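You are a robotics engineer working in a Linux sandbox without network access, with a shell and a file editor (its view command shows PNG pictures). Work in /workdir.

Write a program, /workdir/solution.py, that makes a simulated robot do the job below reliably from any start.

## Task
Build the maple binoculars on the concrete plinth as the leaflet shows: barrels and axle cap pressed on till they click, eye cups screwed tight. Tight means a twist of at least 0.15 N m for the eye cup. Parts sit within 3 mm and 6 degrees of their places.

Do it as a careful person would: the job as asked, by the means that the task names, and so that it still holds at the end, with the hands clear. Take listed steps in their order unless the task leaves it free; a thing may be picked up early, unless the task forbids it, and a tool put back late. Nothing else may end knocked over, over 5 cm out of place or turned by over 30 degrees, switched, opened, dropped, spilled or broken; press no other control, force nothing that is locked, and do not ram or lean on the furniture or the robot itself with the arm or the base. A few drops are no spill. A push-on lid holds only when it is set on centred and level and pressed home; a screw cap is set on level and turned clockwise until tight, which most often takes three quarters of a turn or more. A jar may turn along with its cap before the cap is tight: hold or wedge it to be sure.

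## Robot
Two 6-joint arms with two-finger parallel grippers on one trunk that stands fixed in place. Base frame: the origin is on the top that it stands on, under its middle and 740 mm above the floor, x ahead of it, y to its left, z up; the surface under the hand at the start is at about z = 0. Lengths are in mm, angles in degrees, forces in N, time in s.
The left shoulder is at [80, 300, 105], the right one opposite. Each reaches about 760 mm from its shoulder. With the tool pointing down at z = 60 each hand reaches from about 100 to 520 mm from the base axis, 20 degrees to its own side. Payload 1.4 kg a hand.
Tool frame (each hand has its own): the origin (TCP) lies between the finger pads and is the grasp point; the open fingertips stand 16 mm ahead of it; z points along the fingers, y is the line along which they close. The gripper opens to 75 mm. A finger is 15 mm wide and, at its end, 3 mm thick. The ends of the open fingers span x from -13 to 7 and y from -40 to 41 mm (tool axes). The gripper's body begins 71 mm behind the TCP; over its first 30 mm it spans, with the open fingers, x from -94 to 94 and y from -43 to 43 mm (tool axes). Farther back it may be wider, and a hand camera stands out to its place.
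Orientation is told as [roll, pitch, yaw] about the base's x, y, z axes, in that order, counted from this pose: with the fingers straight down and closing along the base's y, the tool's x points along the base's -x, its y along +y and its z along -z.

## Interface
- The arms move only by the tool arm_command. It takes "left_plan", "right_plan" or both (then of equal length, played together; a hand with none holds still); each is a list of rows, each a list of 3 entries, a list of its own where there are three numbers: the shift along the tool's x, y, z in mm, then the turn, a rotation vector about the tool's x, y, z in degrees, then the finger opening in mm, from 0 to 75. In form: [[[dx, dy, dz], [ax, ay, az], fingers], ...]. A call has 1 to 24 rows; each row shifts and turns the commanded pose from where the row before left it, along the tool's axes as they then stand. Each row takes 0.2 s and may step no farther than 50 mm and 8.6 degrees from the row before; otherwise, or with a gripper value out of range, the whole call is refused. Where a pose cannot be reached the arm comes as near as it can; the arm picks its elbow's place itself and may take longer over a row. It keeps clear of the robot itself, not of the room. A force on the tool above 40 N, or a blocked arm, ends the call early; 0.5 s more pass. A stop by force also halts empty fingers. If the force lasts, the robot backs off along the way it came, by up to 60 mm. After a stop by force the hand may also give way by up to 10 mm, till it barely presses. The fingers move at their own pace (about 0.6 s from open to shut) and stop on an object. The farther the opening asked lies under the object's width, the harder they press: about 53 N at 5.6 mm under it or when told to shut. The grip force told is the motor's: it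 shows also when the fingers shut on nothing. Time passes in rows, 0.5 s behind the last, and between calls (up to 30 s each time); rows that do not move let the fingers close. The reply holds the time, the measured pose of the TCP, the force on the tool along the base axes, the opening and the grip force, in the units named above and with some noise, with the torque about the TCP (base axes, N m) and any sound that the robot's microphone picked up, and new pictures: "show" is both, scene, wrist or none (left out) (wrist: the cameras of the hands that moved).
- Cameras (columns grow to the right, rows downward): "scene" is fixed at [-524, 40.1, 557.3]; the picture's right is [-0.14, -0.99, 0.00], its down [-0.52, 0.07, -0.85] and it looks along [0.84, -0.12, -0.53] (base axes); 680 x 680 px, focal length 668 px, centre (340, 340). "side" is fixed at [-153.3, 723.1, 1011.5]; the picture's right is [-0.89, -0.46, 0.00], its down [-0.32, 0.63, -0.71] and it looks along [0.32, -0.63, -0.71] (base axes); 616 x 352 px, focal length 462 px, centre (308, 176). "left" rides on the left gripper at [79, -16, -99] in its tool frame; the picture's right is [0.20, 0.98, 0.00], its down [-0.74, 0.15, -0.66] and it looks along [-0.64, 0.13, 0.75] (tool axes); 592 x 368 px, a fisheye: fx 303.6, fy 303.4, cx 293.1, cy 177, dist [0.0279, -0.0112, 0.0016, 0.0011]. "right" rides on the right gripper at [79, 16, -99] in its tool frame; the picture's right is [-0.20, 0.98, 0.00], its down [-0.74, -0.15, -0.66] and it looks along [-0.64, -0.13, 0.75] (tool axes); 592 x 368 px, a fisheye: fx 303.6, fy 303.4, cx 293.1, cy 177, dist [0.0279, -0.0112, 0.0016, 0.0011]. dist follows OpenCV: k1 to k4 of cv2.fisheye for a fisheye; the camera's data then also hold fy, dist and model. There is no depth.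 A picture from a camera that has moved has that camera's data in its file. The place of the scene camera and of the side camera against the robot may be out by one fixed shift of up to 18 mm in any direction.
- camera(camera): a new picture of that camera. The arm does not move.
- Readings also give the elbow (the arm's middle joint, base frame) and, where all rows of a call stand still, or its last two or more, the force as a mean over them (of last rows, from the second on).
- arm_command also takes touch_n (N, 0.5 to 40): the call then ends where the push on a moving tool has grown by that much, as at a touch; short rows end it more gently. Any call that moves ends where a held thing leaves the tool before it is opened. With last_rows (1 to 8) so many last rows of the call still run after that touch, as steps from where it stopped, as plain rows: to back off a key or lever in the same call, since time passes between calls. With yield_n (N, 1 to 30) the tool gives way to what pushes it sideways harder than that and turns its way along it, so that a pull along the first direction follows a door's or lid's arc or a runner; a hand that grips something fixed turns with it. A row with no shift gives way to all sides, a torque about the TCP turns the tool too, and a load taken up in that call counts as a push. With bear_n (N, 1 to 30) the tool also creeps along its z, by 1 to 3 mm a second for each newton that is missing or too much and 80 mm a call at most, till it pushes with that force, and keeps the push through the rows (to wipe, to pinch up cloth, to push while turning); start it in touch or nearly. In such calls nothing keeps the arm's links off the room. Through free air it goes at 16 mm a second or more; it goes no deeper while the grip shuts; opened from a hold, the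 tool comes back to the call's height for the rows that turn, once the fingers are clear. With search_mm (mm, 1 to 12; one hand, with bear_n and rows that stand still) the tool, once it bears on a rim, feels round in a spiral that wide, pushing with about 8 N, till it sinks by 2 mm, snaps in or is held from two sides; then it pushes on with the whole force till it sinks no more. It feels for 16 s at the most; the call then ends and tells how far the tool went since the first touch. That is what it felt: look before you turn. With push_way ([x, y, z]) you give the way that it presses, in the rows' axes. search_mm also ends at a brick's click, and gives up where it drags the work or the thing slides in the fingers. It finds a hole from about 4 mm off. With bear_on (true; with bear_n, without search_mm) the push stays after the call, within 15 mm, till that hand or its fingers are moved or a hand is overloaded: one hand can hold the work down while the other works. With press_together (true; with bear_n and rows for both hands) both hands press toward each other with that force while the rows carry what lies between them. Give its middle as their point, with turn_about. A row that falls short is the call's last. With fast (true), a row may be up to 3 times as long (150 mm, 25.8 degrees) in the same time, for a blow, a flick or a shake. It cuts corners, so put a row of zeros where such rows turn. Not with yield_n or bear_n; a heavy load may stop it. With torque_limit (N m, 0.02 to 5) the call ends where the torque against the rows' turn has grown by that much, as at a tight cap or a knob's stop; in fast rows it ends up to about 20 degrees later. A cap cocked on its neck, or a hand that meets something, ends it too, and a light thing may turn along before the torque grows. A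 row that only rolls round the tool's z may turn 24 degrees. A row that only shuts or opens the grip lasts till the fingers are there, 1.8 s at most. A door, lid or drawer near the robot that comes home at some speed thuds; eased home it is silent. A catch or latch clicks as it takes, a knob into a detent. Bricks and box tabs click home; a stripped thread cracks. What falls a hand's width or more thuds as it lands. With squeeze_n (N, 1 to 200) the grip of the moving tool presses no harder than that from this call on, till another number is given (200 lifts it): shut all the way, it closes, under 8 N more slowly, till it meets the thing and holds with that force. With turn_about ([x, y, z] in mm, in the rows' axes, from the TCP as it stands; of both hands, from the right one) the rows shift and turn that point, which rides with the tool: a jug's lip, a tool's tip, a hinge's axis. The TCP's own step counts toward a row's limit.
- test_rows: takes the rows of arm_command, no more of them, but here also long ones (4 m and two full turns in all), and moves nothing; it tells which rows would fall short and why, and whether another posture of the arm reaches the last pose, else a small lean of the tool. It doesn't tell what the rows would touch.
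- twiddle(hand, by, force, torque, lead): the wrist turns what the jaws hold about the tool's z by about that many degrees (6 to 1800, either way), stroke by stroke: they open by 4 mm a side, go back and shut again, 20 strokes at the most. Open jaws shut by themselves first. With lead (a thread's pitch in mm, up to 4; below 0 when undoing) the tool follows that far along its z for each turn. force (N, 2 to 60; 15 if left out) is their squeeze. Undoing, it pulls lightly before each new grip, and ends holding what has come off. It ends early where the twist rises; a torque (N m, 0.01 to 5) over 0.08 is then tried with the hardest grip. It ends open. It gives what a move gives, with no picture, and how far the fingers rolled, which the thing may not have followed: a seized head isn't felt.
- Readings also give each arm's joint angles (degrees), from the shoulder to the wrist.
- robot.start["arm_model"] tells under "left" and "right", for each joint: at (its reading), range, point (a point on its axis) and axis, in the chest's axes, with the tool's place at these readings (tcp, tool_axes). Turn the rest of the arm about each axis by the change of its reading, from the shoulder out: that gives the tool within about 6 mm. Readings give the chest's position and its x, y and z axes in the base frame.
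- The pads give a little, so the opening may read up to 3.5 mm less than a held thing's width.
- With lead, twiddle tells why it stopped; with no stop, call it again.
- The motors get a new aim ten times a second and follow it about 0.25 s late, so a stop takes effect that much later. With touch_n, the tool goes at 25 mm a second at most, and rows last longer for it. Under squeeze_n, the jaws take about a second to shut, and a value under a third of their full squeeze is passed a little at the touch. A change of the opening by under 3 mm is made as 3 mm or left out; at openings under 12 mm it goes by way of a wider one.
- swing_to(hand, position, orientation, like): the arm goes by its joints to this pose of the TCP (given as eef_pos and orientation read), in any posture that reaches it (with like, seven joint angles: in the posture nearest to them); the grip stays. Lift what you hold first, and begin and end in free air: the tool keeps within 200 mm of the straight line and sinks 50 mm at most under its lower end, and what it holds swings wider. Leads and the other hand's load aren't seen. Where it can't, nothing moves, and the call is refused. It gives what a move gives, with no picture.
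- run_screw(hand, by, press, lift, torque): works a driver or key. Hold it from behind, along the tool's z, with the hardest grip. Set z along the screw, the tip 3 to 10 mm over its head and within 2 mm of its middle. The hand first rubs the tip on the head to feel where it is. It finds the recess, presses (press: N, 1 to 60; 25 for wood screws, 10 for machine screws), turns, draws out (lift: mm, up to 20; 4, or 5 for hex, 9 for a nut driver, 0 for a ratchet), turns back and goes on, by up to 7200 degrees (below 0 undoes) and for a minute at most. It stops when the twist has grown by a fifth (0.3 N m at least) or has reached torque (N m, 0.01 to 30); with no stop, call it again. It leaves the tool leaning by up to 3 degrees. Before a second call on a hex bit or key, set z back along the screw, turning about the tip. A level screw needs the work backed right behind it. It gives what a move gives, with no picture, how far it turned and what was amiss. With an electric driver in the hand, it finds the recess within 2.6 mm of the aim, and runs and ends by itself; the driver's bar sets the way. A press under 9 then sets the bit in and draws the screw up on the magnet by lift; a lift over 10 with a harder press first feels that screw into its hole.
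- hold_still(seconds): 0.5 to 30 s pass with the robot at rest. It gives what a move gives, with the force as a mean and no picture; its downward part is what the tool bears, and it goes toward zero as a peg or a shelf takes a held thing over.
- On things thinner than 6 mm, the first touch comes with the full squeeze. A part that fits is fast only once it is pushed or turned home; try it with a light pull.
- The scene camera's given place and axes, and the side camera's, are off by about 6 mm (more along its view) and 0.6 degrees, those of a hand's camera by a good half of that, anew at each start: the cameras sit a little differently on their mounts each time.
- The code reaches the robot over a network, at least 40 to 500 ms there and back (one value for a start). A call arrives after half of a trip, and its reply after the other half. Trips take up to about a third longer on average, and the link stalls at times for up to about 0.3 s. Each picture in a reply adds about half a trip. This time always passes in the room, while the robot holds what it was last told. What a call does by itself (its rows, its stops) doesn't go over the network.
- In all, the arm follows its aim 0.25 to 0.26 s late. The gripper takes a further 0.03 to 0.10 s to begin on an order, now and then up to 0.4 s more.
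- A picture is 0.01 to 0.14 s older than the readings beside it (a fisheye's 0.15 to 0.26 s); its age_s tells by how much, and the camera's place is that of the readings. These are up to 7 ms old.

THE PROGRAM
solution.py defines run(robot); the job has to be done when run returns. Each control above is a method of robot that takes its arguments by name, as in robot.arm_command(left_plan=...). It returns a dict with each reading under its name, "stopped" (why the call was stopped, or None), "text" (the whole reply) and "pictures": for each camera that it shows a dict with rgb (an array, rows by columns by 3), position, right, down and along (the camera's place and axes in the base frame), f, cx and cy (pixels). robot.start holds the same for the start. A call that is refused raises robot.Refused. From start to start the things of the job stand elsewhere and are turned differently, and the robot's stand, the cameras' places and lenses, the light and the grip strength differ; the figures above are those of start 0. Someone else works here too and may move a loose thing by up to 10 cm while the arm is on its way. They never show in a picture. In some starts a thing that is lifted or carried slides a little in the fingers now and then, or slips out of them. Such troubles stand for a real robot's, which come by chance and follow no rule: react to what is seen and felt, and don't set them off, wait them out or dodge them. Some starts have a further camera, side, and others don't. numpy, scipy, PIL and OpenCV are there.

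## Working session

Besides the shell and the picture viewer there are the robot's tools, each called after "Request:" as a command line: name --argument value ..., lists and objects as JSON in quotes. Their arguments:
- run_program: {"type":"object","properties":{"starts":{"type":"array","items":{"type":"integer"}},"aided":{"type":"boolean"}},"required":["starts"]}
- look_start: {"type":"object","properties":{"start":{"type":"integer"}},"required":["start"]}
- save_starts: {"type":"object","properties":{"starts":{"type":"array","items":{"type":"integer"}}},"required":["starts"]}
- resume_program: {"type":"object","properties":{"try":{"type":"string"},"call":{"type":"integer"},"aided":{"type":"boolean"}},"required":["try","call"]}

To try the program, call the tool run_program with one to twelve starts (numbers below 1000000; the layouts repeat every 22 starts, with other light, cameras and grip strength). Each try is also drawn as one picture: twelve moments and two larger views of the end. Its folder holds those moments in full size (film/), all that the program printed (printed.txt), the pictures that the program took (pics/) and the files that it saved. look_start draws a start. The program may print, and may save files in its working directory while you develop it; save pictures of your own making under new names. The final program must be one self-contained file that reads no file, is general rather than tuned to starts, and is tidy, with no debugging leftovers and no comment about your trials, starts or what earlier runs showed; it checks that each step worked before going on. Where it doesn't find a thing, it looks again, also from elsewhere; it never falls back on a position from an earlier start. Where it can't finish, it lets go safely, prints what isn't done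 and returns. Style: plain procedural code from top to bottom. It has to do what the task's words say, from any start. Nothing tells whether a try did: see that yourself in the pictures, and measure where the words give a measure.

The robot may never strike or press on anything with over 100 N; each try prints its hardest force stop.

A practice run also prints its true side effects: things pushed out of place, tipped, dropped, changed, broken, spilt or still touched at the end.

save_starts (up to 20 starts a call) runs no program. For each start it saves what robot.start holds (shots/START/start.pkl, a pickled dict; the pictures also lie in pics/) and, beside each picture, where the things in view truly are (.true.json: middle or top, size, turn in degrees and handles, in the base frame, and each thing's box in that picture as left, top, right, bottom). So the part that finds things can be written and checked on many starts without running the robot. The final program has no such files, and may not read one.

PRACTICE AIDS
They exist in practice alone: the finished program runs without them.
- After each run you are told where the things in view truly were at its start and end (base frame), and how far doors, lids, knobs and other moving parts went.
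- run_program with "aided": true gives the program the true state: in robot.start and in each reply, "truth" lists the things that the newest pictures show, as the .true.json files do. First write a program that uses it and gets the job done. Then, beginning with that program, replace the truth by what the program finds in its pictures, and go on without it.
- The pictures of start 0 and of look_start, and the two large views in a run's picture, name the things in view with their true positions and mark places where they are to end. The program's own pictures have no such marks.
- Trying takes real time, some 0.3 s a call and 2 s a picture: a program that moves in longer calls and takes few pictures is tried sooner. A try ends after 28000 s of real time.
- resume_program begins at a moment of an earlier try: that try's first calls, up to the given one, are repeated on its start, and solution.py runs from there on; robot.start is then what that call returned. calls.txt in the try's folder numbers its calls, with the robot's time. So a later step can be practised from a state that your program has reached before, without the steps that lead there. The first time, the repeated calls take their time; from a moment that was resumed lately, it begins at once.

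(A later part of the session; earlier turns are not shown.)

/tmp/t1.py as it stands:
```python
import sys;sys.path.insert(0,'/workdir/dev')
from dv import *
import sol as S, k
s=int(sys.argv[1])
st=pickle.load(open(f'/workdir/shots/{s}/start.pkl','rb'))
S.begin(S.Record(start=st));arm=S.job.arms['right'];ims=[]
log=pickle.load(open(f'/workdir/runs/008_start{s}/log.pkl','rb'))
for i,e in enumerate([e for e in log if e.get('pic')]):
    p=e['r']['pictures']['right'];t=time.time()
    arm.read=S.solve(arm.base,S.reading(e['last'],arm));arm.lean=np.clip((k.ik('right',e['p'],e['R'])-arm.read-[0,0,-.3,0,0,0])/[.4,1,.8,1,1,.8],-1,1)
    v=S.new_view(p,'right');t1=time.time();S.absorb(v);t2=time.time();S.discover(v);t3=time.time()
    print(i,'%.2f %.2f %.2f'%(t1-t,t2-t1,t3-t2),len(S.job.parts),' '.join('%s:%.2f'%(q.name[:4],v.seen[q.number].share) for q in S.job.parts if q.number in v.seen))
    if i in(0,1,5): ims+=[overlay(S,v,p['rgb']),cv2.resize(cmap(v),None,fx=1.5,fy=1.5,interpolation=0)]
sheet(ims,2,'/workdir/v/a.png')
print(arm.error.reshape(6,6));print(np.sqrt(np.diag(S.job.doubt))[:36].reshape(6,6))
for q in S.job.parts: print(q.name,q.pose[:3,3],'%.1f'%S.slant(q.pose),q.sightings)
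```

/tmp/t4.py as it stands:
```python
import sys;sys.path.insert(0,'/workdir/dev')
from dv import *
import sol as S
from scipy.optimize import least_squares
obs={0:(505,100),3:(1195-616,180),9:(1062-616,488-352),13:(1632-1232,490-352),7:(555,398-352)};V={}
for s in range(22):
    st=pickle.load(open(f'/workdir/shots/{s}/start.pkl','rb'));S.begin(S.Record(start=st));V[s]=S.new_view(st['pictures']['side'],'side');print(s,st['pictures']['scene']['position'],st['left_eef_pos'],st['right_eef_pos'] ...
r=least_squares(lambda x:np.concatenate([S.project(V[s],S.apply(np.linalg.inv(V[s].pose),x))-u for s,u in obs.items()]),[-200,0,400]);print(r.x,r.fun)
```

```bash
cd /workdir; ls; wc -l src/*; cat build.py; cat dev/t1.py; cat dev/t6.py; cat dev/t4.py
```

```text
build.py
dev
kin0.py
mp.py
pics
runs
shots
solution.py
src
start0
t.py
tl.py
v
   241 src/1_base.py
   154 src/2_arm.py
   437 src/3_see.py
   157 src/4_find.py
   336 src/5_move.py
   258 src/6_survey.py
   273 src/7_hand.py
   482 src/8_build.py
   153 src/9_run.py
  2491 total
#!/usr/bin/env python3
# usage: build.py [devtail.py]  -> solution.py (and dev/sol.py without the tail)
import glob,sys
src=''.join(open(f).read() for f in sorted(glob.glob('/workdir/src/[0-9]*.py')))
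open('/workdir/dev/sol.py','w').write(src)
if len(sys.argv)>1:
    if sys.argv[1]=='final': open('/workdir/solution.py','w').write(src)
    else: open('/workdir/solution.py','w').write(src+''.join('\n\n'+open(f).read() for f in sys.argv[1:]))
print(len(src.split('\n')),'lines')
_run=run
def run(robot):
    import sys,time;sys.path.insert(0,'/workdir/dev');import hooks
    H=hooks.install(globals(),robot)
    try: _run(H.P)
    except hooks.Budget as e: print(e)
    except Exception: hooks.out(hooks.traceback.format_exc());print(hooks.traceback.format_exc()[-160:])
    H.snap('end');H.finish()
def run(robot):
    import sys,time;sys.path.insert(0,'/workdir/dev');import hooks
    H=hooks.install(globals(),robot);H.max_calls=420;H.budget=5
    try:
        begin(H.P);survey();job.steps = leaflet_steps(named("plinth")[0]);persist(prepare);print('prepared')
    except hooks.Budget as e: print(e)
    except Exception: hooks.out(hooks.traceback.format_exc());print(hooks.traceback.format_exc()[-160:])
    H.snap('end');H.finish()
def run(robot):
    import sys,time,json,glob;sys.path.insert(0,'/workdir/dev');import hooks
    H=hooks.install(globals(),robot);H.resume()
    try:
        for step in job.steps:
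            if not step.done: persist(carry_out,step)
        if 'finish' in globals(): finish()
    except hooks.Budget as e: print(e)
    except Exception: hooks.out(hooks.traceback.format_exc());print(hooks.traceback.format_exc()[-160:])
    H.snap('end');H.finish()
```

```bash
cd /workdir; cat src/1_base.py src/2_arm.py
```

```text
"""Builds the maple binoculars on the concrete plinth, as the leaflet shows.

The hand cameras find the parts by colour and outline. Every picture is matched
against edge models of the parts, and one Kalman filter keeps both the parts'
poses and the errors of the arms' readings. Each part is then gripped, measured
in the hand, lined up over its place, put on, and checked.

Lengths are in mm, angles in degrees, forces in N. A pose is a 4 x 4 matrix.
"""
import itertools
from types import SimpleNamespace as Record

import cv2
import numpy as np
from numpy.linalg import inv, norm
from scipy.linalg import block_diag
from scipy.spatial import ConvexHull

DEG = np.pi / 180
UP = np.array([0.0, 0.0, 1.0])
job = Record()  # all that is known about the robot and the table; filled by begin()


class Trouble(Exception):
    """A step has not worked."""


# ---------------------------------------------------------------- poses

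def rotation(vector):
    return cv2.Rodrigues(np.array(vector, float) * DEG)[0]


def rotvec(matrix):
    return cv2.Rodrigues(np.ascontiguousarray(matrix[:3, :3]))[0].ravel() / DEG


def shift(x=0.0, y=0.0, z=0.0):
    pose = np.eye(4)
    pose[:3, 3] = x, y, z
    return pose


def turn(axis, angle):
    """The pose, or array of poses, turned about axis 0, 1 or 2."""
    angle = np.asarray(angle, float) * DEG
    i, j = (axis + 1) % 3, (axis + 2) % 3
    pose = np.zeros(angle.shape + (4, 4))
    pose[..., axis, axis] = pose[..., 3, 3] = 1
    pose[..., i, i] = pose[..., j, j] = np.cos(angle)
    pose[..., j, i] = np.sin(angle)
    pose[..., i, j] = -np.sin(angle)
    return pose


def apply(pose, points):
    return points @ np.swapaxes(pose[..., :3, :3], -1, -2) + (
        pose[:3, 3] if pose.ndim == 2 else pose[..., None, :3, 3])


def nudge(pose, step):
    """The pose shifted by step[:3] and turned about its own origin by step[3:]."""
    moved = pose.copy()
    moved[:3, 3] += step[:3]
    moved[:3, :3] = rotation(step[3:]) @ pose[:3, :3]
    return moved


def gap(start, end):
    """The step that nudges start into end."""
    return np.r_[end[:3, 3] - start[:3, 3], rotvec(end[:3, :3] @ start[:3, :3].T)]


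def lever(offset):
    """Maps a step of a body to the step of its point at this offset."""
    matrix = np.eye(6)
    matrix[:3, 3:] = np.cross(np.eye(3), offset).T * DEG
    return matrix


def unit(vectors):
    return vectors / (norm(vectors, axis=-1, keepdims=True) + 1e-12)


def wrap(angle, period=360):
    return (angle + period / 2) % period - period / 2


def heading(vector):
    return np.arctan2(vector[1], vector[0]) / DEG


def slant(pose):
    """The angle between the pose's z and the vertical."""
    return np.arccos(np.clip(pose[2, 2], -1, 1)) / DEG


def grid(*axes):
    return np.stack(np.meshgrid(*axes, indexing="ij"), -1).reshape(-1, len(axes)).astype(float)


# ---------------------------------------------------------------- the shapes of the parts

AROUND = turn(2, np.arange(1, 360, 2))[:, :2, 0]
CHAMFER = 0.4


def solid(z0, z1, r0, r1=None, x=(0, 0), y=0, narrow=0.0, holes=(), chamfers=(CHAMFER, CHAMFER)):
    """A layer of a part: all within a radius of a flat core, less round holes (x, radius).

    The radius goes from r0 at the bottom to r1 at the top, and loses narrow per mm of x.
    The outer edges at the bottom and at the top lose the chamfers.
    """
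    return Record(z0=z0, z1=z1, r0=r0, r1=r0 if r1 is None else r1, x0=x[0], x1=x[1], y=y,
                  narrow=narrow, holes=holes, chamfers=chamfers)


def side_distance(layer, points):
    x, y, z = points[..., 0], np.abs(points[..., 1]), points[..., 2]
    core = np.minimum(np.maximum(x - 1.08 * layer.narrow * y, layer.x0), layer.x1)
    radius = layer.r0 - layer.narrow * (core - layer.x0)
    if layer.r1 != layer.r0:
        radius = radius + np.interp(z, [layer.z0, layer.z1], [0, layer.r1 - layer.r0])
    return np.hypot(x - core, np.maximum(y - layer.y, 0)) - radius


def distance_to(layers, points):
    """The signed distance of points from a shape whose holes are filled."""
    nearest = np.full(points.shape[:-1], np.inf)
    for layer in layers:
        side = side_distance(layer, points)
        level = np.maximum(layer.z0 - points[..., 2], points[..., 2] - layer.z1)
        both = np.hypot(np.maximum(side, 0), np.maximum(level, 0))
        nearest = np.minimum(nearest, both + np.minimum(np.maximum(side, level), 0))
    return nearest


def filled(layers, points):
    result = np.zeros(len(points), bool)
    for layer in layers:
        inside = (side_distance(layer, points) < 0) & (points[:, 2] > layer.z0) & (points[:, 2] < layer.z1)
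        for x, radius in layer.holes:
            inside &= np.hypot(points[:, 0] - x, points[:, 1]) > radius
        result |= inside
    return result


def outline(layer, radius):
    """The points of a layer's outline that face the directions AROUND."""
    x = np.where(AROUND[:, 0] > layer.narrow, layer.x1, layer.x0)
    core = np.c_[x, np.sign(AROUND[:, 1]) * layer.y]
    return core + AROUND * (radius - layer.narrow * (x - layer.x0))[:, None]


def spread(loop, z, spacing):
    """Evenly spaced points on a closed line at height z, with their tangents."""
    loop = np.vstack([loop, loop[:1]])
    length = np.r_[0, np.cumsum(norm(np.diff(loop, axis=0), axis=1))]
    count = int(np.clip(length[-1] / spacing, 12, 110))
    at = (np.arange(count) + 0.5) * length[-1] / count
    before, after = (np.c_[np.interp(at + d, length, loop[:, 0]), np.interp(at + d, length, loop[:, 1]),
                           np.full(count, z)] for d in (-0.3, 0.3))
    return (before + after) / 2, unit(after - before) * length[-1] / count


def rims(layers):
    """Points on a shape's edges, tangents as long as their spacing, and for outer corners the faces' normals and chamfer."""
    found = []
    for layer in layers:
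        for z, radius, outer in zip((layer.z0, layer.z1), (layer.r0, layer.r1), layer.chamfers):
            for loop, chamfer in [(outline(layer, radius), outer)] + [(AROUND * r + [x, 0], CHAMFER) for x, r in layer.holes]:
                on, along = spread(loop, z, 2.5)
                faces = np.stack([np.cross(unit(along), UP), np.tile(UP, (len(on), 1))], 1)
                signs = grid((-1, 1), (-1, 1))
                inside = np.array([filled(layers, on - (sign * [0.5, 0.1]) @ faces) for sign in signs]).T
                faces *= (inside @ signs * (inside.sum(1, keepdims=True) == 1))[..., None]
                edge = inside.sum(1) % 2 == 1
                found.append((on[edge], along[edge], faces[edge], np.full((edge.sum(), 1), chamfer)))
    return [np.concatenate(column) for column in zip(*found)]


def packing(layers):
    """Balls that cover a shape's surface, as rows of x, y, z and radius."""
    rows = []
    for layer in layers:
        radius = max(layer.r0, layer.r1)
        spans = ((layer.x0 - radius, layer.x1 + radius), (-layer.y - radius, layer.y + radius), (layer.z0, layer.z1))
        rows.append(grid(*[np.linspace(a + 3, b - 3, int((b - a) / 9) + 2) if b - a > 9 else [(a + b) / 2]
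                           for a, b in spans]))
    centres = np.vstack(rows)
    centres = centres[np.abs(distance_to(layers, centres) + 4) < 5]
    return np.c_[centres, np.full(len(centres), 5)]


def shape(colour, layers, period=0, lying=None):
    """A kind of part. It looks alike every period degrees about its z (0: round).

    lying is its slant and the height of its origin when it rests on its side.
    """
    hulls = [np.vstack([np.c_[outline(layer, r)[::6], np.full(30, z)]
                        for z, r in ((layer.z0, layer.r0), (layer.z1, layer.r1))]) for layer in layers]
    skin = np.vstack(hulls)
    middle = (skin.min(0) + skin.max(0)) / 2
    return Record(colour=colour, layers=layers, period=period, lying=lying, height=layers[-1].z1,
                  rims=rims(layers), hulls=hulls, body=[hull for hull, layer in zip(hulls, layers) if layer.r0 + layer.y > 5],
                  balls=packing(layers), skin=skin, middle=middle, size=norm(skin - middle, axis=1).max())


def ring(colour, radius, height):
    return shape(colour, [solid(0, height, radius, holes=[(0, 4.4)], chamfers=(0.4, 0.7))], lying=(90, radius))


BARREL_X, PIN_X = 52, 32  # from the middle of the plinth to a barrel and to an eyepiece pin
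SHAPES = {
    "plinth": shape("concrete", [
        solid(0, 22, 4.2, x=(-90.8, 90.8), y=40.8, chamfers=(0.1, 0)),
        solid(22, 32, 4.2, x=(-90.8, 90.8), y=40.8, holes=[(-BARREL_X, 28.5), (BARREL_X, 28.5)])], period=180),
    "lens hood": shape("walnut", [
        solid(0, 25.7, 27.9, holes=[(0, 18)]), solid(25.7, 32.9, 23.4, holes=[(0, 21.2)], chamfers=(0, 0.2))], lying=(90, 28)),
    "lens": shape("blue", [solid(0, 15, 20.5, chamfers=(1, 1.3))], lying=(90, 20.5)),
    "barrel": shape("maple", [
        solid(0, 15.2, 27.9, 28, holes=[(0, 24.6)], chamfers=(0.2, 0)), solid(15.2, 19.4, 28, 28.1),
        solid(19.4, 52, 28.1, 21.8, chamfers=(0, 0.7)), solid(52, 75, 8, chamfers=(0, 1.3))], lying=(100.6, 31.1)),
    "bridge": shape("walnut", [
        solid(0, 10, 20.7, x=(-BARREL_X, BARREL_X), holes=[(-BARREL_X, 8.6), (BARREL_X, 8.6)], chamfers=(0.4, 0.6)),
        solid(10, 19, 3.9, x=(-30, -30), chamfers=(0, 1.2)), solid(10, 19, 3.9, x=(30, 30), chamfers=(0, 1.2)),
        solid(10, 74, 3.75, chamfers=(0, 1.2))], period=180),
    "prism housing": shape("maple", [
        solid(0, 31.8, 23.8, x=(0, 20), narrow=0.37, chamfers=(0.1, 0.5)),
        solid(31.8, 78, 3.75, x=(20, 20), chamfers=(0, 1.5))], period=360),
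    "yoke": shape("walnut", [
        solid(0, 11, 14.8, x=(-PIN_X, PIN_X), holes=[(-PIN_X, 4.6), (0, 4.6), (PIN_X, 4.6)], chamfers=(0.4, 0.6))], period=180),
    "focus ring": ring("walnut", 13.1, 13),
    "dioptre ring": ring("red", 13.1, 12),
    "axle cap": shape("brass", [solid(0, 10.3, 7.8), solid(10.3, 14.3, 7.8, 4.8)], lying=(90, 8)),
    "long eyepiece": ring("maple", 11.95, 25.9),
    "short eyepiece": ring("maple", 11.95, 13.8),
    "eye cup": shape("black", [
        solid(0, 10, 13.2, holes=[(0, 4.35)]), solid(10, 17.8, 12.8, 15.6, holes=[(0, 9)])], lying=(82, 13)),
}
PAIRED = ("lens hood", "lens", "barrel", "prism housing", "eye cup")


# ---------------------------------------------------------------- the arms

JOINT_AXES = (2, 1, 1, 1, 0, 2)
LINKS = [shift(), shift(20, 0, 105.1), shift(0, 0, 264), shift(-60, 0, 245.05), shift(0, 0, 74), shift()]
TOOL = shift(44, 0, 166.3)
DOWN = turn(1, 180)
LOWEST = np.array([-148, -88, 26, -88, -88, -118])  # a straighter elbow than this cannot be steered
HIGHEST = np.array([148, 118, 175, 88, 88, 118])

STIFFNESS = np.array([1.4, 1.4, 1.4, 0.175, 0.175, 0.175])  # N m for each degree that a joint trails its command
GIVE = np.array([0.35, 0.05, 0.04, 0.07, 0.11, 0.1])  # and how far the link then trails its reading

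# What lies between an arm's readings and its true pose: where its base stands, the joints' zeros,
# their sag under load, a rest that is new in each picture, and how the camera sits on its mount.
ERRORS = 30
BASE, ZERO, FLEX, JITTER, MOUNT = (slice(i, i + 6) for i in range(0, ERRORS, 6))
ERROR_MEAN = np.r_[np.zeros(12), 0, 0.05, 0, 0.57, 1.0, 0, np.zeros(12)]
ERROR_SPREAD = np.array([6, 6, 6, 0.5, 0.5, 0.01,
                         1, 1, 1.5, 2.5, 2.5, 2.5,
                         0.01, 0.06, 0.1, 0.3, 0.5, 0.01,
                         0.06, 0.04, 0.05, 0.1, 0.1, 0.1,
                         2, 2, 2, 0.35, 0.35, 0.35])


def chain(base, joints):
    """The poses of the six links and of the tool, for one posture or an array of them."""
    poses = []
    for j, (link, axis) in enumerate(zip(LINKS, JOINT_AXES)):
        base = base @ link @ turn(axis, joints[..., j])
        poses.append(base)
    return np.stack(poses + [base @ TOOL], -3)


def solve(base, tool):
    """The joint angles for a tool pose, or for an array of them; NaN where the arm is too short."""
    wrist = inv(base) @ tool @ inv(TOOL)
    x, y, z = (wrist[..., i, 3] for i in range(3))
    swivel = np.arctan2(y, x) / DEG
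    hand = turn(2, -swivel) @ wrist
    pitch = np.arctan2(hand[..., 0, 2], hand[..., 2, 2]) % (2 * np.pi)
    out = np.hypot(x, y) - 20 - 74 * np.sin(pitch)
    up = z - 105.1 - 74 * np.cos(pitch)
    upper, fore = 264, np.hypot(60, 245.05)
    cosine = (out ** 2 + up ** 2 - upper ** 2 - fore ** 2) / (2 * upper * fore)
    bend = np.arccos(np.where(np.abs(cosine) <= 1, cosine, np.nan))
    shoulder = np.arctan2(out, up) - np.arctan2(fore * np.sin(bend), upper + fore * cosine)
    elbow = bend + np.arctan2(60, 245.05)
    return np.stack([swivel * DEG, shoulder, elbow, pitch - shoulder - elbow,
                     np.arcsin(-np.clip(hand[..., 1, 2], -1, 1)),
                     np.arctan2(hand[..., 1, 0], hand[..., 1, 1])], -1) / DEG


def joint_axes(poses):
    return np.stack([poses[..., j, :3, axis] for j, axis in enumerate(JOINT_AXES)], -2)


def jacobian(poses, point):
    """How a point on the hand shifts and turns for a degree of each joint."""
    axes = joint_axes(poses)
    return np.vstack([np.cross(axes, point - poses[:6, :3, 3]).T * DEG, axes.T])


def loads(joints):
    """The torque of the arm's weight on each joint, in N m."""
    poses = chain(np.eye(4), joints)
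    at = poses[..., :6, :3, 3]
    hand = (poses[..., 5, :, :] @ [8, 0, 70, 1])[..., None, :3]
    centres = np.concatenate([(at[..., :4, :] + at[..., 1:5, :]) / 2, at[..., 4:5, :], hand], -2)
    weights = 9.81 * np.array([0, 1.2, 1.0, 0.4, 0.4, 0.6])[:, None]
    carried = np.triu(np.ones((6, 6)))
    moments = carried @ (centres * weights) - at * (carried @ weights)
    return (np.cross(moments, -UP) * joint_axes(poses)).sum(-1) / 1000


def true_base(arm):
    return nudge(arm.base, arm.error[BASE])


def joint_error(arm, read):
    return arm.error[ZERO] + arm.error[FLEX] * loads(read) + arm.error[JITTER]


def posture(arm):
    """The joint angles as they truly stand."""
    return arm.read + joint_error(arm, arm.read)


def tool_pose(arm, joints=None):
    return chain(true_base(arm), posture(arm) if joints is None else joints)[..., 6, :, :]


def mount(arm):
    return nudge(arm.mount, arm.error[MOUNT])


def slack(arm, joints):
    """How far the postures are from the nearest joint limit."""
    read = joints - arm.error[ZERO]
    return np.nan_to_num(np.minimum(read - LOWEST, HIGHEST - read).min(-1), nan=-99)


def pointing(yaw, tilt):
    """The tool with level closing line, its fingers leaning by tilt towards the heading yaw."""
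    return turn(2, yaw) @ turn(1, -np.asarray(tilt)) @ DOWN


# ---------------------------------------------------------------- the shape of the hand

# Cuts through a finger: z, x of its back, and its inner and outer face counted from the half opening.
FINGER = np.array([(16, -5.5, 0, 2.7), (-10.8, -29, 1.2, 7.6), (-33, -48, 2.1, 16.7), (-58, -80, 3, 27)])
FINGER_FRONT = 7
PINCH = shift(0.7, 0, 10)  # the point between the pads that is put on a part's axis


def convex(corners):
    return Record(corners=corners, faces=np.unique(ConvexHull(corners).equations.round(4), axis=0))


def finger_piece(cuts, side):
    return convex(np.vstack([grid([back, FINGER_FRONT], [side * inner, side * outer], [z])
                             for z, back, inner, outer in cuts]))


FINGER_PIECES = [(side, finger_piece(cuts, side)) for side in (-1, 1) for cuts in (FINGER[:2], FINGER[1:])]
HAND_PIECES = FINGER_PIECES + [(0, convex(grid([-10, 14], [-66, 66], [-100, -58])))]


def balls_along(start, end, radius, side=0, spacing=None):
    """Rows of x, y, z, radius, and the side of the finger that they move with."""
    count = int(np.ceil(norm(np.subtract(end, start)) / (spacing or radius))) + 1
    return np.c_[np.linspace(start, end, count), np.tile([radius, side], (count, 1))]


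def finger_balls(side):
    rows = []
    for z in (14.6, 11, 6, 0, -7, -15, -25, -36, -48, -58):
        back, inner, outer = (np.interp(-z, -FINGER[:, 0], FINGER[:, i]) for i in (1, 2, 3))
        radius, y = (outer - inner) / 2, side * (outer + inner) / 2
        rows.append(balls_along((back + radius, y, z), (FINGER_FRONT - radius, y, z), radius, side, 2 * radius + 1.5))
    return np.vstack(rows)


def hand_balls(camera):
    body = [balls_along((x, -42, -80), (x, 42, -80), 24, spacing=28) for x in (-72, -40, -8)]
    return np.vstack([finger_balls(-1), finger_balls(1)] + body + [
        balls_along((-44, 0, -120), (-44, 0, -166), 42), balls_along(camera, camera, 22),
        balls_along((0, camera[1], -130), (60, camera[1], -112), 14, spacing=20)])


LINK_BALLS = {1: balls_along((0, 0, 70), (0, 0, 230), 40),
              2: np.vstack([balls_along((0, 0, 0), (-55, 0, 25), 60), balls_along((-60, 0, 65), (-60, 0, 245), 40)]),
              3: np.vstack([balls_along((0, 0, 37), (0, 0, 74), 40), balls_along((-35, 0, 74), (-60, 0, 74), 38)])}
```

```bash
cd /workdir; cat src/3_see.py
```

```text
# ---------------------------------------------------------------- pictures

# Log red/green and log blue/green, counted from those of the table top.
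COLOURS = {"table": (0, 0), "grey": (0.16, 0.12), "concrete": (0.2, -0.04), "maple": (0.31, -0.13),
           "walnut": (0.52, -0.21), "red": (1.1, 0.02), "blue": (-0.45, 0.6), "brass": (0.42, -0.8),
           "floor": (-0.05, 0.22)}
COLOUR_INDEX = {name: i for i, name in enumerate(list(COLOURS) + ["black"])}


def picture_pose(picture):
    left, _, right = np.linalg.svd(np.array([picture["right"], picture["down"], picture["along"]]).T)
    pose = shift(*picture["position"])
    pose[:3, :3] = left @ right
    return pose


def table_tone(tones, camera):
    """The table top as this camera shows it: the greenest large area, unless a greener one has been seen before."""
    greenness = np.array([-1, -0.75, 0])
    lit, smooth = tones[..., 2] > 3.8, cv2.medianBlur(tones, 5) @ greenness
    table = lit & (smooth >= np.percentile(smooth[lit], 92))
    for _ in range(3):
        own = np.median(tones[table], 0)
        off = norm(tones[..., :2] - own[:2], axis=-1)
        table = lit & (off < off[lit].min() + 0.08)
    before = job.table_colour.setdefault(camera, own)
    if table.mean() > 0.1 and (own - before) @ greenness > -0.06:
        job.table_colour[camera] = own
    return job.table_colour[camera]


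def colour_map(rgb, camera):
    """Names each pixel's colour. The table top is the reference, which takes out the camera's cast."""
    light = np.log(cv2.GaussianBlur(rgb.astype(np.float32), (0, 0), 1.0) + 6)
    tones = np.dstack([light[..., 0] - light[..., 1], light[..., 2] - light[..., 1], light[..., 1]])
    red, blue, green = np.moveaxis(tones - table_tone(tones, camera), -1, 0)
    names = np.argmin([(red - a) ** 2 + (blue - b) ** 2 for a, b in COLOURS.values()], 0).astype(np.uint8)
    names[(names <= COLOUR_INDEX["concrete"]) & (names > 0) & (green < -0.35)] = COLOUR_INDEX["black"]
    names[(names == 0) & (green < -1.1)] = COLOUR_INDEX["black"]
    return names


def new_view(picture, camera):
    rgb = np.asarray(picture["rgb"])
    view = Record(focal=np.array([picture["f"], picture.get("fy", picture["f"])]),
                  centre=np.array([picture["cx"], picture["cy"]]), dist=picture.get("dist"),
                  limit=np.array(rgb.shape[1::-1]) - 1, pose=picture_pose(picture), arm=job.arms.get(camera),
                  tone=cv2.GaussianBlur(rgb.astype(np.float32) + 6, (0, 0), 0.5),
                  colours=colour_map(rgb, camera), light=job.table_colour[camera][2],
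                  hand=np.zeros(rgb.shape[:2], np.uint8), seen={})
    if view.arm:
        view.read = solve(view.arm.base, view.pose @ inv(view.arm.mount)) - GIVE * view.arm.strain
        view.width = view.arm.width
        for side, piece in HAND_PIECES:
            corners = apply(inv(mount(view.arm)) @ shift(y=side * view.width / 2), piece.corners)
            between = np.linspace(corners[:, None], corners[None], 7).reshape(-1, 3)
            paint(view.hand, project(view, between[between[:, 2] > 1]))
        view.hand = cv2.dilate(view.hand, np.ones((7, 7)))
    return view


def fisheye_gain(view, angle):
    return 1 + np.polyval(list(view.dist)[::-1] + [0], angle ** 2)


def project(view, points):
    """The pixels of points that are given in the camera's axes."""
    if view.dist is None:
        scale = 1 / np.maximum(points[..., 2], 1)
    else:
        off = np.hypot(points[..., 0], points[..., 1]) + 1e-9
        angle = np.arctan2(off, points[..., 2])
        scale = angle * fisheye_gain(view, np.minimum(angle, 1.5)) / off
    return points[..., :2] * scale[..., None] * view.focal + view.centre


def on_level(view, pixels, z):
    """Where the pixels' rays meet the height z; far away for rays that do not go down."""
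    flat = (np.asarray(pixels, float) - view.centre) / view.focal
    off = norm(flat, axis=-1, keepdims=True)
    angle = np.arctan(off)
    if view.dist is not None:
        for _ in range(5):
            angle = off / fisheye_gain(view, angle)
    ray = np.concatenate([unit(flat) * np.sin(angle), np.cos(angle)], -1) @ view.pose[:3, :3].T
    return view.pose[:3, 3] + ray * np.abs(view.pose[2, 3] - z) / np.maximum(-ray[..., 2:], 0.01)


def within(view, pixels, border=0):
    return ((pixels >= border) & (pixels <= view.limit - border)).all(-1)


def sample(image, pixels):
    x, y = (np.clip(pixels[..., i] + 0.5, 0, image.shape[1 - i] - 1).astype(int) for i in (0, 1))
    return image[y, x]


def paint(mask, pixels):
    cv2.fillConvexPoly(mask, cv2.convexHull(np.round(pixels * 8).astype(np.int32)), 1, shift=3)


def silhouette(view, hulls, pose):
    """The mask of a shape at this pose in the camera's axes."""
    mask = np.zeros_like(view.hand)
    for hull in hulls:
        paint(mask, project(view, apply(pose, hull)))
    return mask


# ---------------------------------------------------------------- what a picture should show

def place_camera(view):
    """Updates the view's pose, and how that pose depends on the arm's errors."""
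    arm = view.arm
    poses = chain(true_base(arm), view.read + joint_error(arm, view.read))
    view.pose = poses[6] @ mount(arm)
    joints = jacobian(poses, view.pose[:3, 3])
    view.by_error = np.hstack([lever(view.pose[:3, 3] - true_base(arm)[:3, 3]), joints, joints * loads(view.read),
                               joints, block_diag(poses[6, :3, :3], poses[6, :3, :3])])


def world_pose(part):
    """A held part's pose is kept in the axes of that hand's camera."""
    return tool_pose(part.holder) @ mount(part.holder) @ part.pose if part.holder else part.pose


def seen_pose(view, part):
    return part.pose if part.holder and part.holder is view.arm else inv(view.pose) @ world_pose(part)


def seen_by_state(view, part):
    """How the part's pose in the camera's axes depends on the filter's state."""
    matrix = np.zeros((6, len(job.doubt)))
    if part.holder:
        matrix[:, part.slot] = np.eye(6)
    else:
        axes = block_diag(view.pose[:3, :3].T, view.pose[:3, :3].T)
        matrix[:, part.slot] = axes
        matrix[:, view.arm.slot] = -axes @ lever(part.pose[:3, 3] - view.pose[:3, 3]) @ view.by_error
    return matrix


def edges(form, eye):
    """A shape's rims and the lines where its sides turn away from the eye: points, sharp corners, and tangents.

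    The tangents' length is the points' weight. It is less where two faces meet in view, as there the light decides,
    and well rounded corners count only where they are part of the outline.
    """
    corners, along, faces, chamfers = form.rims
    to_side, to_flat = ((eye - corners) * faces[:, 0]).sum(1)[:, None], ((eye - corners) * faces[:, 1]).sum(1)[:, None]
    outer = to_side * to_flat < 0
    rim = corners - chamfers * np.where(outer & (np.abs(to_side) > np.abs(to_flat)), faces[:, 0], faces[:, 1])
    plain = (outer | (chamfers < 0.65))[:, 0]
    points, tangents = [], [(along * np.where(outer, 1, 0.4))[plain]]
    for layer in form.layers:
        foot, rise, grow = outline(layer, layer.r0), layer.z1 - layer.z0, layer.r1 - layer.r0
        facing = ((eye[:2] - foot) * AROUND).sum(1) > grow / rise * (eye[2] - layer.z0)
        count = int(rise / 2)
        for i in np.flatnonzero(facing != np.roll(facing, 1)):
            along = np.r_[AROUND[i] * grow, rise] / count
            points.append(np.r_[foot[i], layer.z0] + (np.arange(count)[:, None] + 0.5) * along)
            tangents.append(np.tile(along, (count, 1)))
    return np.vstack([rim[plain]] + points), np.vstack([corners[plain]] + points), np.vstack(tangents)


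def behind_layers(layers, points, eye, margin):
    """Which points the layers, grown by the margin, hide from the eye."""
    way = eye - points
    way[np.abs(way) < 1e-6] = 1e-6
    start = 0.5 / norm(way, axis=1)
    flat = (way[:, :2] ** 2).sum(1)
    hidden = np.zeros(len(points), bool)
    for layer in layers:
        ends = (np.array([[layer.z0 + 0.1], [layer.z1 - 0.1]]) - points[:, 2]) / way[:, 2]
        enter, leave = np.maximum(ends.min(0), start), np.minimum(ends.max(0), 1)
        closest = [((x - points[:, 0]) * way[:, 0] - points[:, 1] * way[:, 1]) / flat for x in {layer.x0, layer.x1}]
        across = [(layer.x0 - points[:, 0]) / way[:, 0], -points[:, 1] / way[:, 1]]
        steps = np.minimum(np.maximum([enter, leave] + across + closest, enter), leave)
        on = points + steps[..., None] * way
        blocked = (enter < leave) & (side_distance(layer, on).min(0) < margin)
        for x, radius in layer.holes:
            blocked &= np.hypot(on[:2, :, 0] - x, on[:2, :, 1]).max(0) > radius - margin
        hidden |= blocked
    return hidden


def behind_hand(arm, width, points):
    """Which points, given in the camera's axes, the hand hides."""
    hidden = np.zeros(len(points), bool)
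    for side, piece in HAND_PIECES:
        camera = shift(y=-side * width / 2) @ mount(arm)
        room = 1.0 - piece.faces[:, 3] - piece.faces[:, :3] @ camera[:3, 3]
        rate = points @ camera[:3, :3].T @ piece.faces[:, :3].T + 1e-9
        enter = np.where(rate < 0, room / rate, 0).max(1)
        hidden |= enter < np.where(rate > 0, room / rate, 1).min(1).clip(max=1)
    return hidden


def in_sight(view, part, pose, points):
    """Which points of a part, at this pose in the camera's axes, the picture shows."""
    seen = apply(pose, points)
    keep = within(view, project(view, seen), 4)
    keep[keep] = ~behind_layers(part.form.layers, points[keep], inv(pose)[:3, 3], -0.15)
    keep[keep] = ~behind_hand(view.arm, view.width, seen[keep])
    middle = apply(pose, part.form.middle)
    for other in job.parts + job.leaflet[:1]:
        if other is part or not keep.any():
            continue
        other_pose = seen_pose(view, other)
        centre = apply(other_pose, other.form.middle)
        along = np.clip(centre @ middle / (middle @ middle), 0, 1)
        if norm(centre - along * middle) < other.form.size + part.form.size:
            back = inv(other_pose)
            keep[keep] = ~behind_layers(other.form.layers, apply(back, seen[keep]), back[:3, 3], 0.5)
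    return keep


def visible_edges(view, part, pose):
    points, corners, tangents = edges(part.form, inv(pose)[:3, 3])
    keep = in_sight(view, part, pose, corners)
    return points[keep], tangents[keep]


# ---------------------------------------------------------------- matching edges

def crossing(view, pose, points, tangents):
    """For edge points: pixel, direction across the edge, length in pixels, and pixels across per step of the pose."""
    seen, along = apply(pose, points), tangents @ pose[:3, :3].T
    normal = unit(np.cross(seen, along))
    pixels, across, ahead = project(view, np.stack([seen, seen + 0.1 * normal, seen + 0.1 * along]))
    rate = 10 * norm(across - pixels, axis=1)[:, None]
    by_step = rate * np.c_[normal, np.cross(seen - pose[:3, 3], normal) * DEG]
    return pixels, unit(across - pixels), 10 * norm(ahead - pixels, axis=1), by_step


def contrast(tone, pixels, across):
    """How strongly brightness and colour change across the edge at these pixels (points x samples x 2)."""
    along = across[:, None, ::-1] * [1, -1]
    change = 0
    for aside, sign in itertools.product((-0.7, 0.7), (-0.5, 0.5)):
        at = (pixels + aside * along + sign * across[:, None]).astype(np.float32)
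        light = cv2.remap(tone, at, None, cv2.INTER_LINEAR, borderMode=cv2.BORDER_REPLICATE)
        change = change + sign * light
    grey = change.mean(-1, keepdims=True)
    return np.sqrt((grey[..., 0] ** 2 + 2 * ((change - grey) ** 2).sum(-1)) / (4 * light.mean((1, 2))[:, None]))


def nearest_edge(view, pixels, across, reach):
    """How far across each point the likeliest edge lies, and how strong it is."""
    offsets = np.arange(-reach - 0.5, reach + 0.51, 0.5)
    strength = contrast(view.tone, pixels[:, None] + across[:, None] * offsets[:, None], across)
    left, here, right = strength[:, :-2], strength[:, 1:-1], strength[:, 2:]
    peaks = here * (here >= left) * (here > right)
    best = (np.arange(len(pixels)), (peaks * np.exp(-(offsets[1:-1] / reach) ** 2)).argmax(1))
    fine = 0.25 * (left - right)[best] / np.minimum((left - 2 * here + right)[best], -1e-6)
    return offsets[1:-1][best[1]] + np.clip(fine, -0.25, 0.25), peaks[best]


def best_shift(view, pixels, across, doubt, reach):
    """The shift in the picture that lays the edge points best on edges."""
    some = slice(None, None, len(pixels) // 100 + 1)
    shifts = grid(*[np.linspace(-reach, reach, int(min(2 * reach + 1, 51)))] * 2)
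    unlikely = ((shifts @ inv(doubt + np.eye(2))) * shifts).sum(1)
    shifts, unlikely = shifts[unlikely < 14], unlikely[unlikely < 14]
    strength = contrast(view.tone, pixels[some, None] + shifts, across[some])
    return shifts[(np.minimum(strength, 0.45).mean(0) * (1 - 0.015 * unlikely)).argmax()]


def match(view, part, pose, doubt, farthest=45):
    """Fits the part's edges to the picture, from a pose in the camera's axes that has this covariance.

    Gives the step from that pose and how many pixels it moves the edges, the picture's evidence as information
    and pull, and the share and length of the edges found.
    """
    points, tangents = visible_edges(view, part, pose)
    if len(points) < 12:
        return None
    pixels, across, length, by_step = crossing(view, pose, points, tangents)
    if length.sum() < 30:
        return None
    step, reaches = np.zeros(6), (2.5, 1.5, 1.5)
    loose = np.sqrt(((by_step @ doubt) * by_step).sum(1).max())
    if loose > 1.0:
        middle = apply(pose, points.mean(0))
        moves = (project(view, middle + np.eye(3)) - project(view, middle)).T @ lever(middle - pose[:3, 3])[:3]
        spread_px = moves @ doubt @ moves.T
        found = best_shift(view, pixels, across, spread_px, min(3 * loose, farthest))
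        gain = doubt @ moves.T @ inv(spread_px + 0.3 * np.eye(2))
        warp = np.sqrt(((by_step @ (doubt - gain @ moves @ doubt)) * by_step).sum(1).mean())
        step, reaches = gain @ found, [reach for reach in (10, 8, 6, 5) if reach < 2.5 * warp] + [4, 3, 2.5, 2, 1.5, 1.5]
    for reach in reaches:
        pixels, across, length, by_step = crossing(view, nudge(pose, step), points, tangents)
        offset, strength = nearest_edge(view, pixels, across, reach)
        weight = np.minimum(length / 3, 1) * np.clip((strength - 0.12) / 0.5, 0, 1) / 0.4 ** 2
        wanted, miss = offset + by_step @ step, offset
        for scale in (reach / 2, reach / 3, reach / 4):
            weighed = by_step.T * weight / (1 + (miss / scale) ** 2)
            information, pull = weighed @ by_step, weighed @ wanted
            step = np.linalg.solve(np.eye(6) + doubt @ information, doubt @ pull)
            miss = wanted - by_step @ step
    good = (np.abs(miss) < np.maximum(0.7, 0.4 * norm(by_step[:, :3], axis=1))) & (strength > 0.2)
    return Record(step=step, pose=nudge(pose, step), information=information, pull=pull,
                  share=length[good].sum() / length.sum(), length=length[good].sum(),
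                  moved=np.sqrt(np.average((by_step @ step) ** 2, weights=length)))


def colour_share(view, part, pose, colour):
    """The share of the part's open surface that shows this colour."""
    mask = cv2.erode(silhouette(view, part.form.body, pose), np.ones((3, 3))) > view.hand
    return np.mean(view.colours[mask] == COLOUR_INDEX[colour]) if mask.sum() > 15 else np.nan


# ---------------------------------------------------------------- the filter

def correct(by_state, information, pull):
    """One Kalman update of the arms' errors and the parts' poses."""
    shared = job.doubt @ by_state.T
    gain = shared @ inv(np.eye(len(pull)) + information @ by_state @ shared)
    change = gain @ pull
    job.doubt -= gain @ information @ shared.T
    job.doubt = (job.doubt + job.doubt.T) / 2
    for arm in job.arms.values():
        arm.error = arm.error + change[arm.slot]
    for part in job.parts:
        part.pose = nudge(part.pose, change[part.slot])


def set_doubt(slot, spreads):
    job.doubt[slot, :] = job.doubt[:, slot] = 0
    job.doubt[slot, slot] = np.diag(np.square(spreads))


def looseness(part, spreads):
    """The covariance of a part's pose for these spreads along and about the table's axes."""
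    axes = world_pose(part)[:3, :3] @ part.pose[:3, :3].T
    spin = part.pose[:3, 2] * (part.form.period == 0)
    factor = block_diag(axes.T, (np.eye(3) - np.outer(spin, spin)) @ axes.T) * spreads
    return factor @ factor.T


def add_doubt(part, spreads):
    job.doubt[part.slot, part.slot] += looseness(part, spreads)


def reset_doubt(part, spreads):
    set_doubt(part.slot, np.zeros(6))
    add_doubt(part, spreads)


def evidence(view, part, fit):
    """A fit's information and pull, allowing for the bias that blur gives to the edges of small things."""
    ray = apply(fit.pose, part.form.middle)
    pixel = norm(ray) / view.focal[0]
    bias = block_diag(np.eye(3) * (0.05 + 0.2 * pixel) ** 2 + np.outer(ray, ray) * (0.15 * pixel / part.form.size) ** 2,
                      np.eye(3) * (0.3 * pixel / part.form.size / DEG) ** 2)
    damping = inv(np.eye(6) + fit.information @ bias)
    return damping @ fit.information, damping @ fit.pull


def use_fit(view, part, fit):
    correct(seen_by_state(view, part), *evidence(view, part, fit))
    place_camera(view)
    view.seen[part.number] = fit


def try_part(view, part, farthest=45):
    by_state = seen_by_state(view, part)
    return match(view, part, seen_pose(view, part), by_state @ job.doubt @ by_state.T, farthest)


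def in_picture(view, part):
    middle = apply(seen_pose(view, part), part.form.middle)
    return norm(middle) < 40 * part.form.size and within(view, project(view, middle), -300 * part.form.size / norm(middle))


SLIP = [0.7, 0.7, 3, 3, 3, 1]  # how a part may slide in the fingers


def follow_held(view, part):
    """Keeps the pose that a held part had when it was gripped, unless the picture plainly shows that it has slid."""
    own = job.doubt[part.slot, part.slot]
    loose = own + looseness(part, SLIP)
    fit = match(view, part, part.pose, loose)
    if not fit:
        return
    kept, hand = part.pose, inv(mount(part.holder)) @ PINCH
    for angle in (-12, 12, -25, 25) if fit.share < 0.6 else ():
        pose = hand @ turn(1, angle) @ inv(hand) @ kept
        other = match(view, part, pose, loose)
        if other and other.share > max(fit.share + 0.15, 0.65):
            part.pose, fit = pose, other
    if fit.share > 0.45:
        information, pull = evidence(view, part, fit)
        gains = [pull @ doubt @ np.linalg.solve(np.eye(6) + information @ doubt, pull) for doubt in (own, loose)]
        view.seen[part.number] = fit
        if part.pose is not kept or gains[1] - gains[0] > 12 and fit.moved > 1:
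            add_doubt(part, SLIP)
            use_fit(view, part, fit)


def try_nearby(view, part, fit):
    """A loose part that fits badly may have been shifted or turned a little. Gives the better fit."""
    by_state = seen_by_state(view, part)
    spreads, kept = [4, 4, 0, 0, 0, 8], part.pose
    doubt = by_state @ job.doubt @ by_state.T + by_state[:, part.slot] @ looseness(part, spreads) @ by_state[:, part.slot].T
    for angle in (0, -18, 18) if part.form.period else (0,):
        pose = nudge(kept, np.r_[0, 0, 0, 0, 0, angle])
        other = match(view, part, inv(view.pose) @ pose, doubt)
        if other and other.share > max(fit.share + 0.15, 0.65):
            part.pose, fit = pose, other
    if part.pose is not kept:
        add_doubt(part, spreads)
    return fit


def absorb(view):
    """Matches the known parts in a hand's picture, the plainest first. Gives the loose ones that fit badly, and how."""
    arm = view.arm
    arm.error[JITTER] = 0
    set_doubt(slice(arm.slot.start + JITTER.start, arm.slot.start + JITTER.stop), ERROR_SPREAD[JITTER])
    place_camera(view)
    view.seen, doubted = {}, []
    if held_by(arm):
        follow_held(view, held_by(arm))
    for part in sorted(job.parts, key=lambda part: norm(seen_pose(view, part)[:3, 3]) / part.form.size):
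        fit = not part.holder and in_picture(view, part) and try_part(view, part)
        if not fit:
            continue
        if fit.share < 0.7 and job.surveyed and not part.built:
            fit = try_nearby(view, part, fit)
        if fit.share > 0.5 and not colour_share(view, part, fit.pose, "table") > 0.6:
            use_fit(view, part, fit)
        if not part.built and (fit.share < 0.75 or part.number not in view.seen):
            doubted.append((part, fit.share))
    return doubted
```

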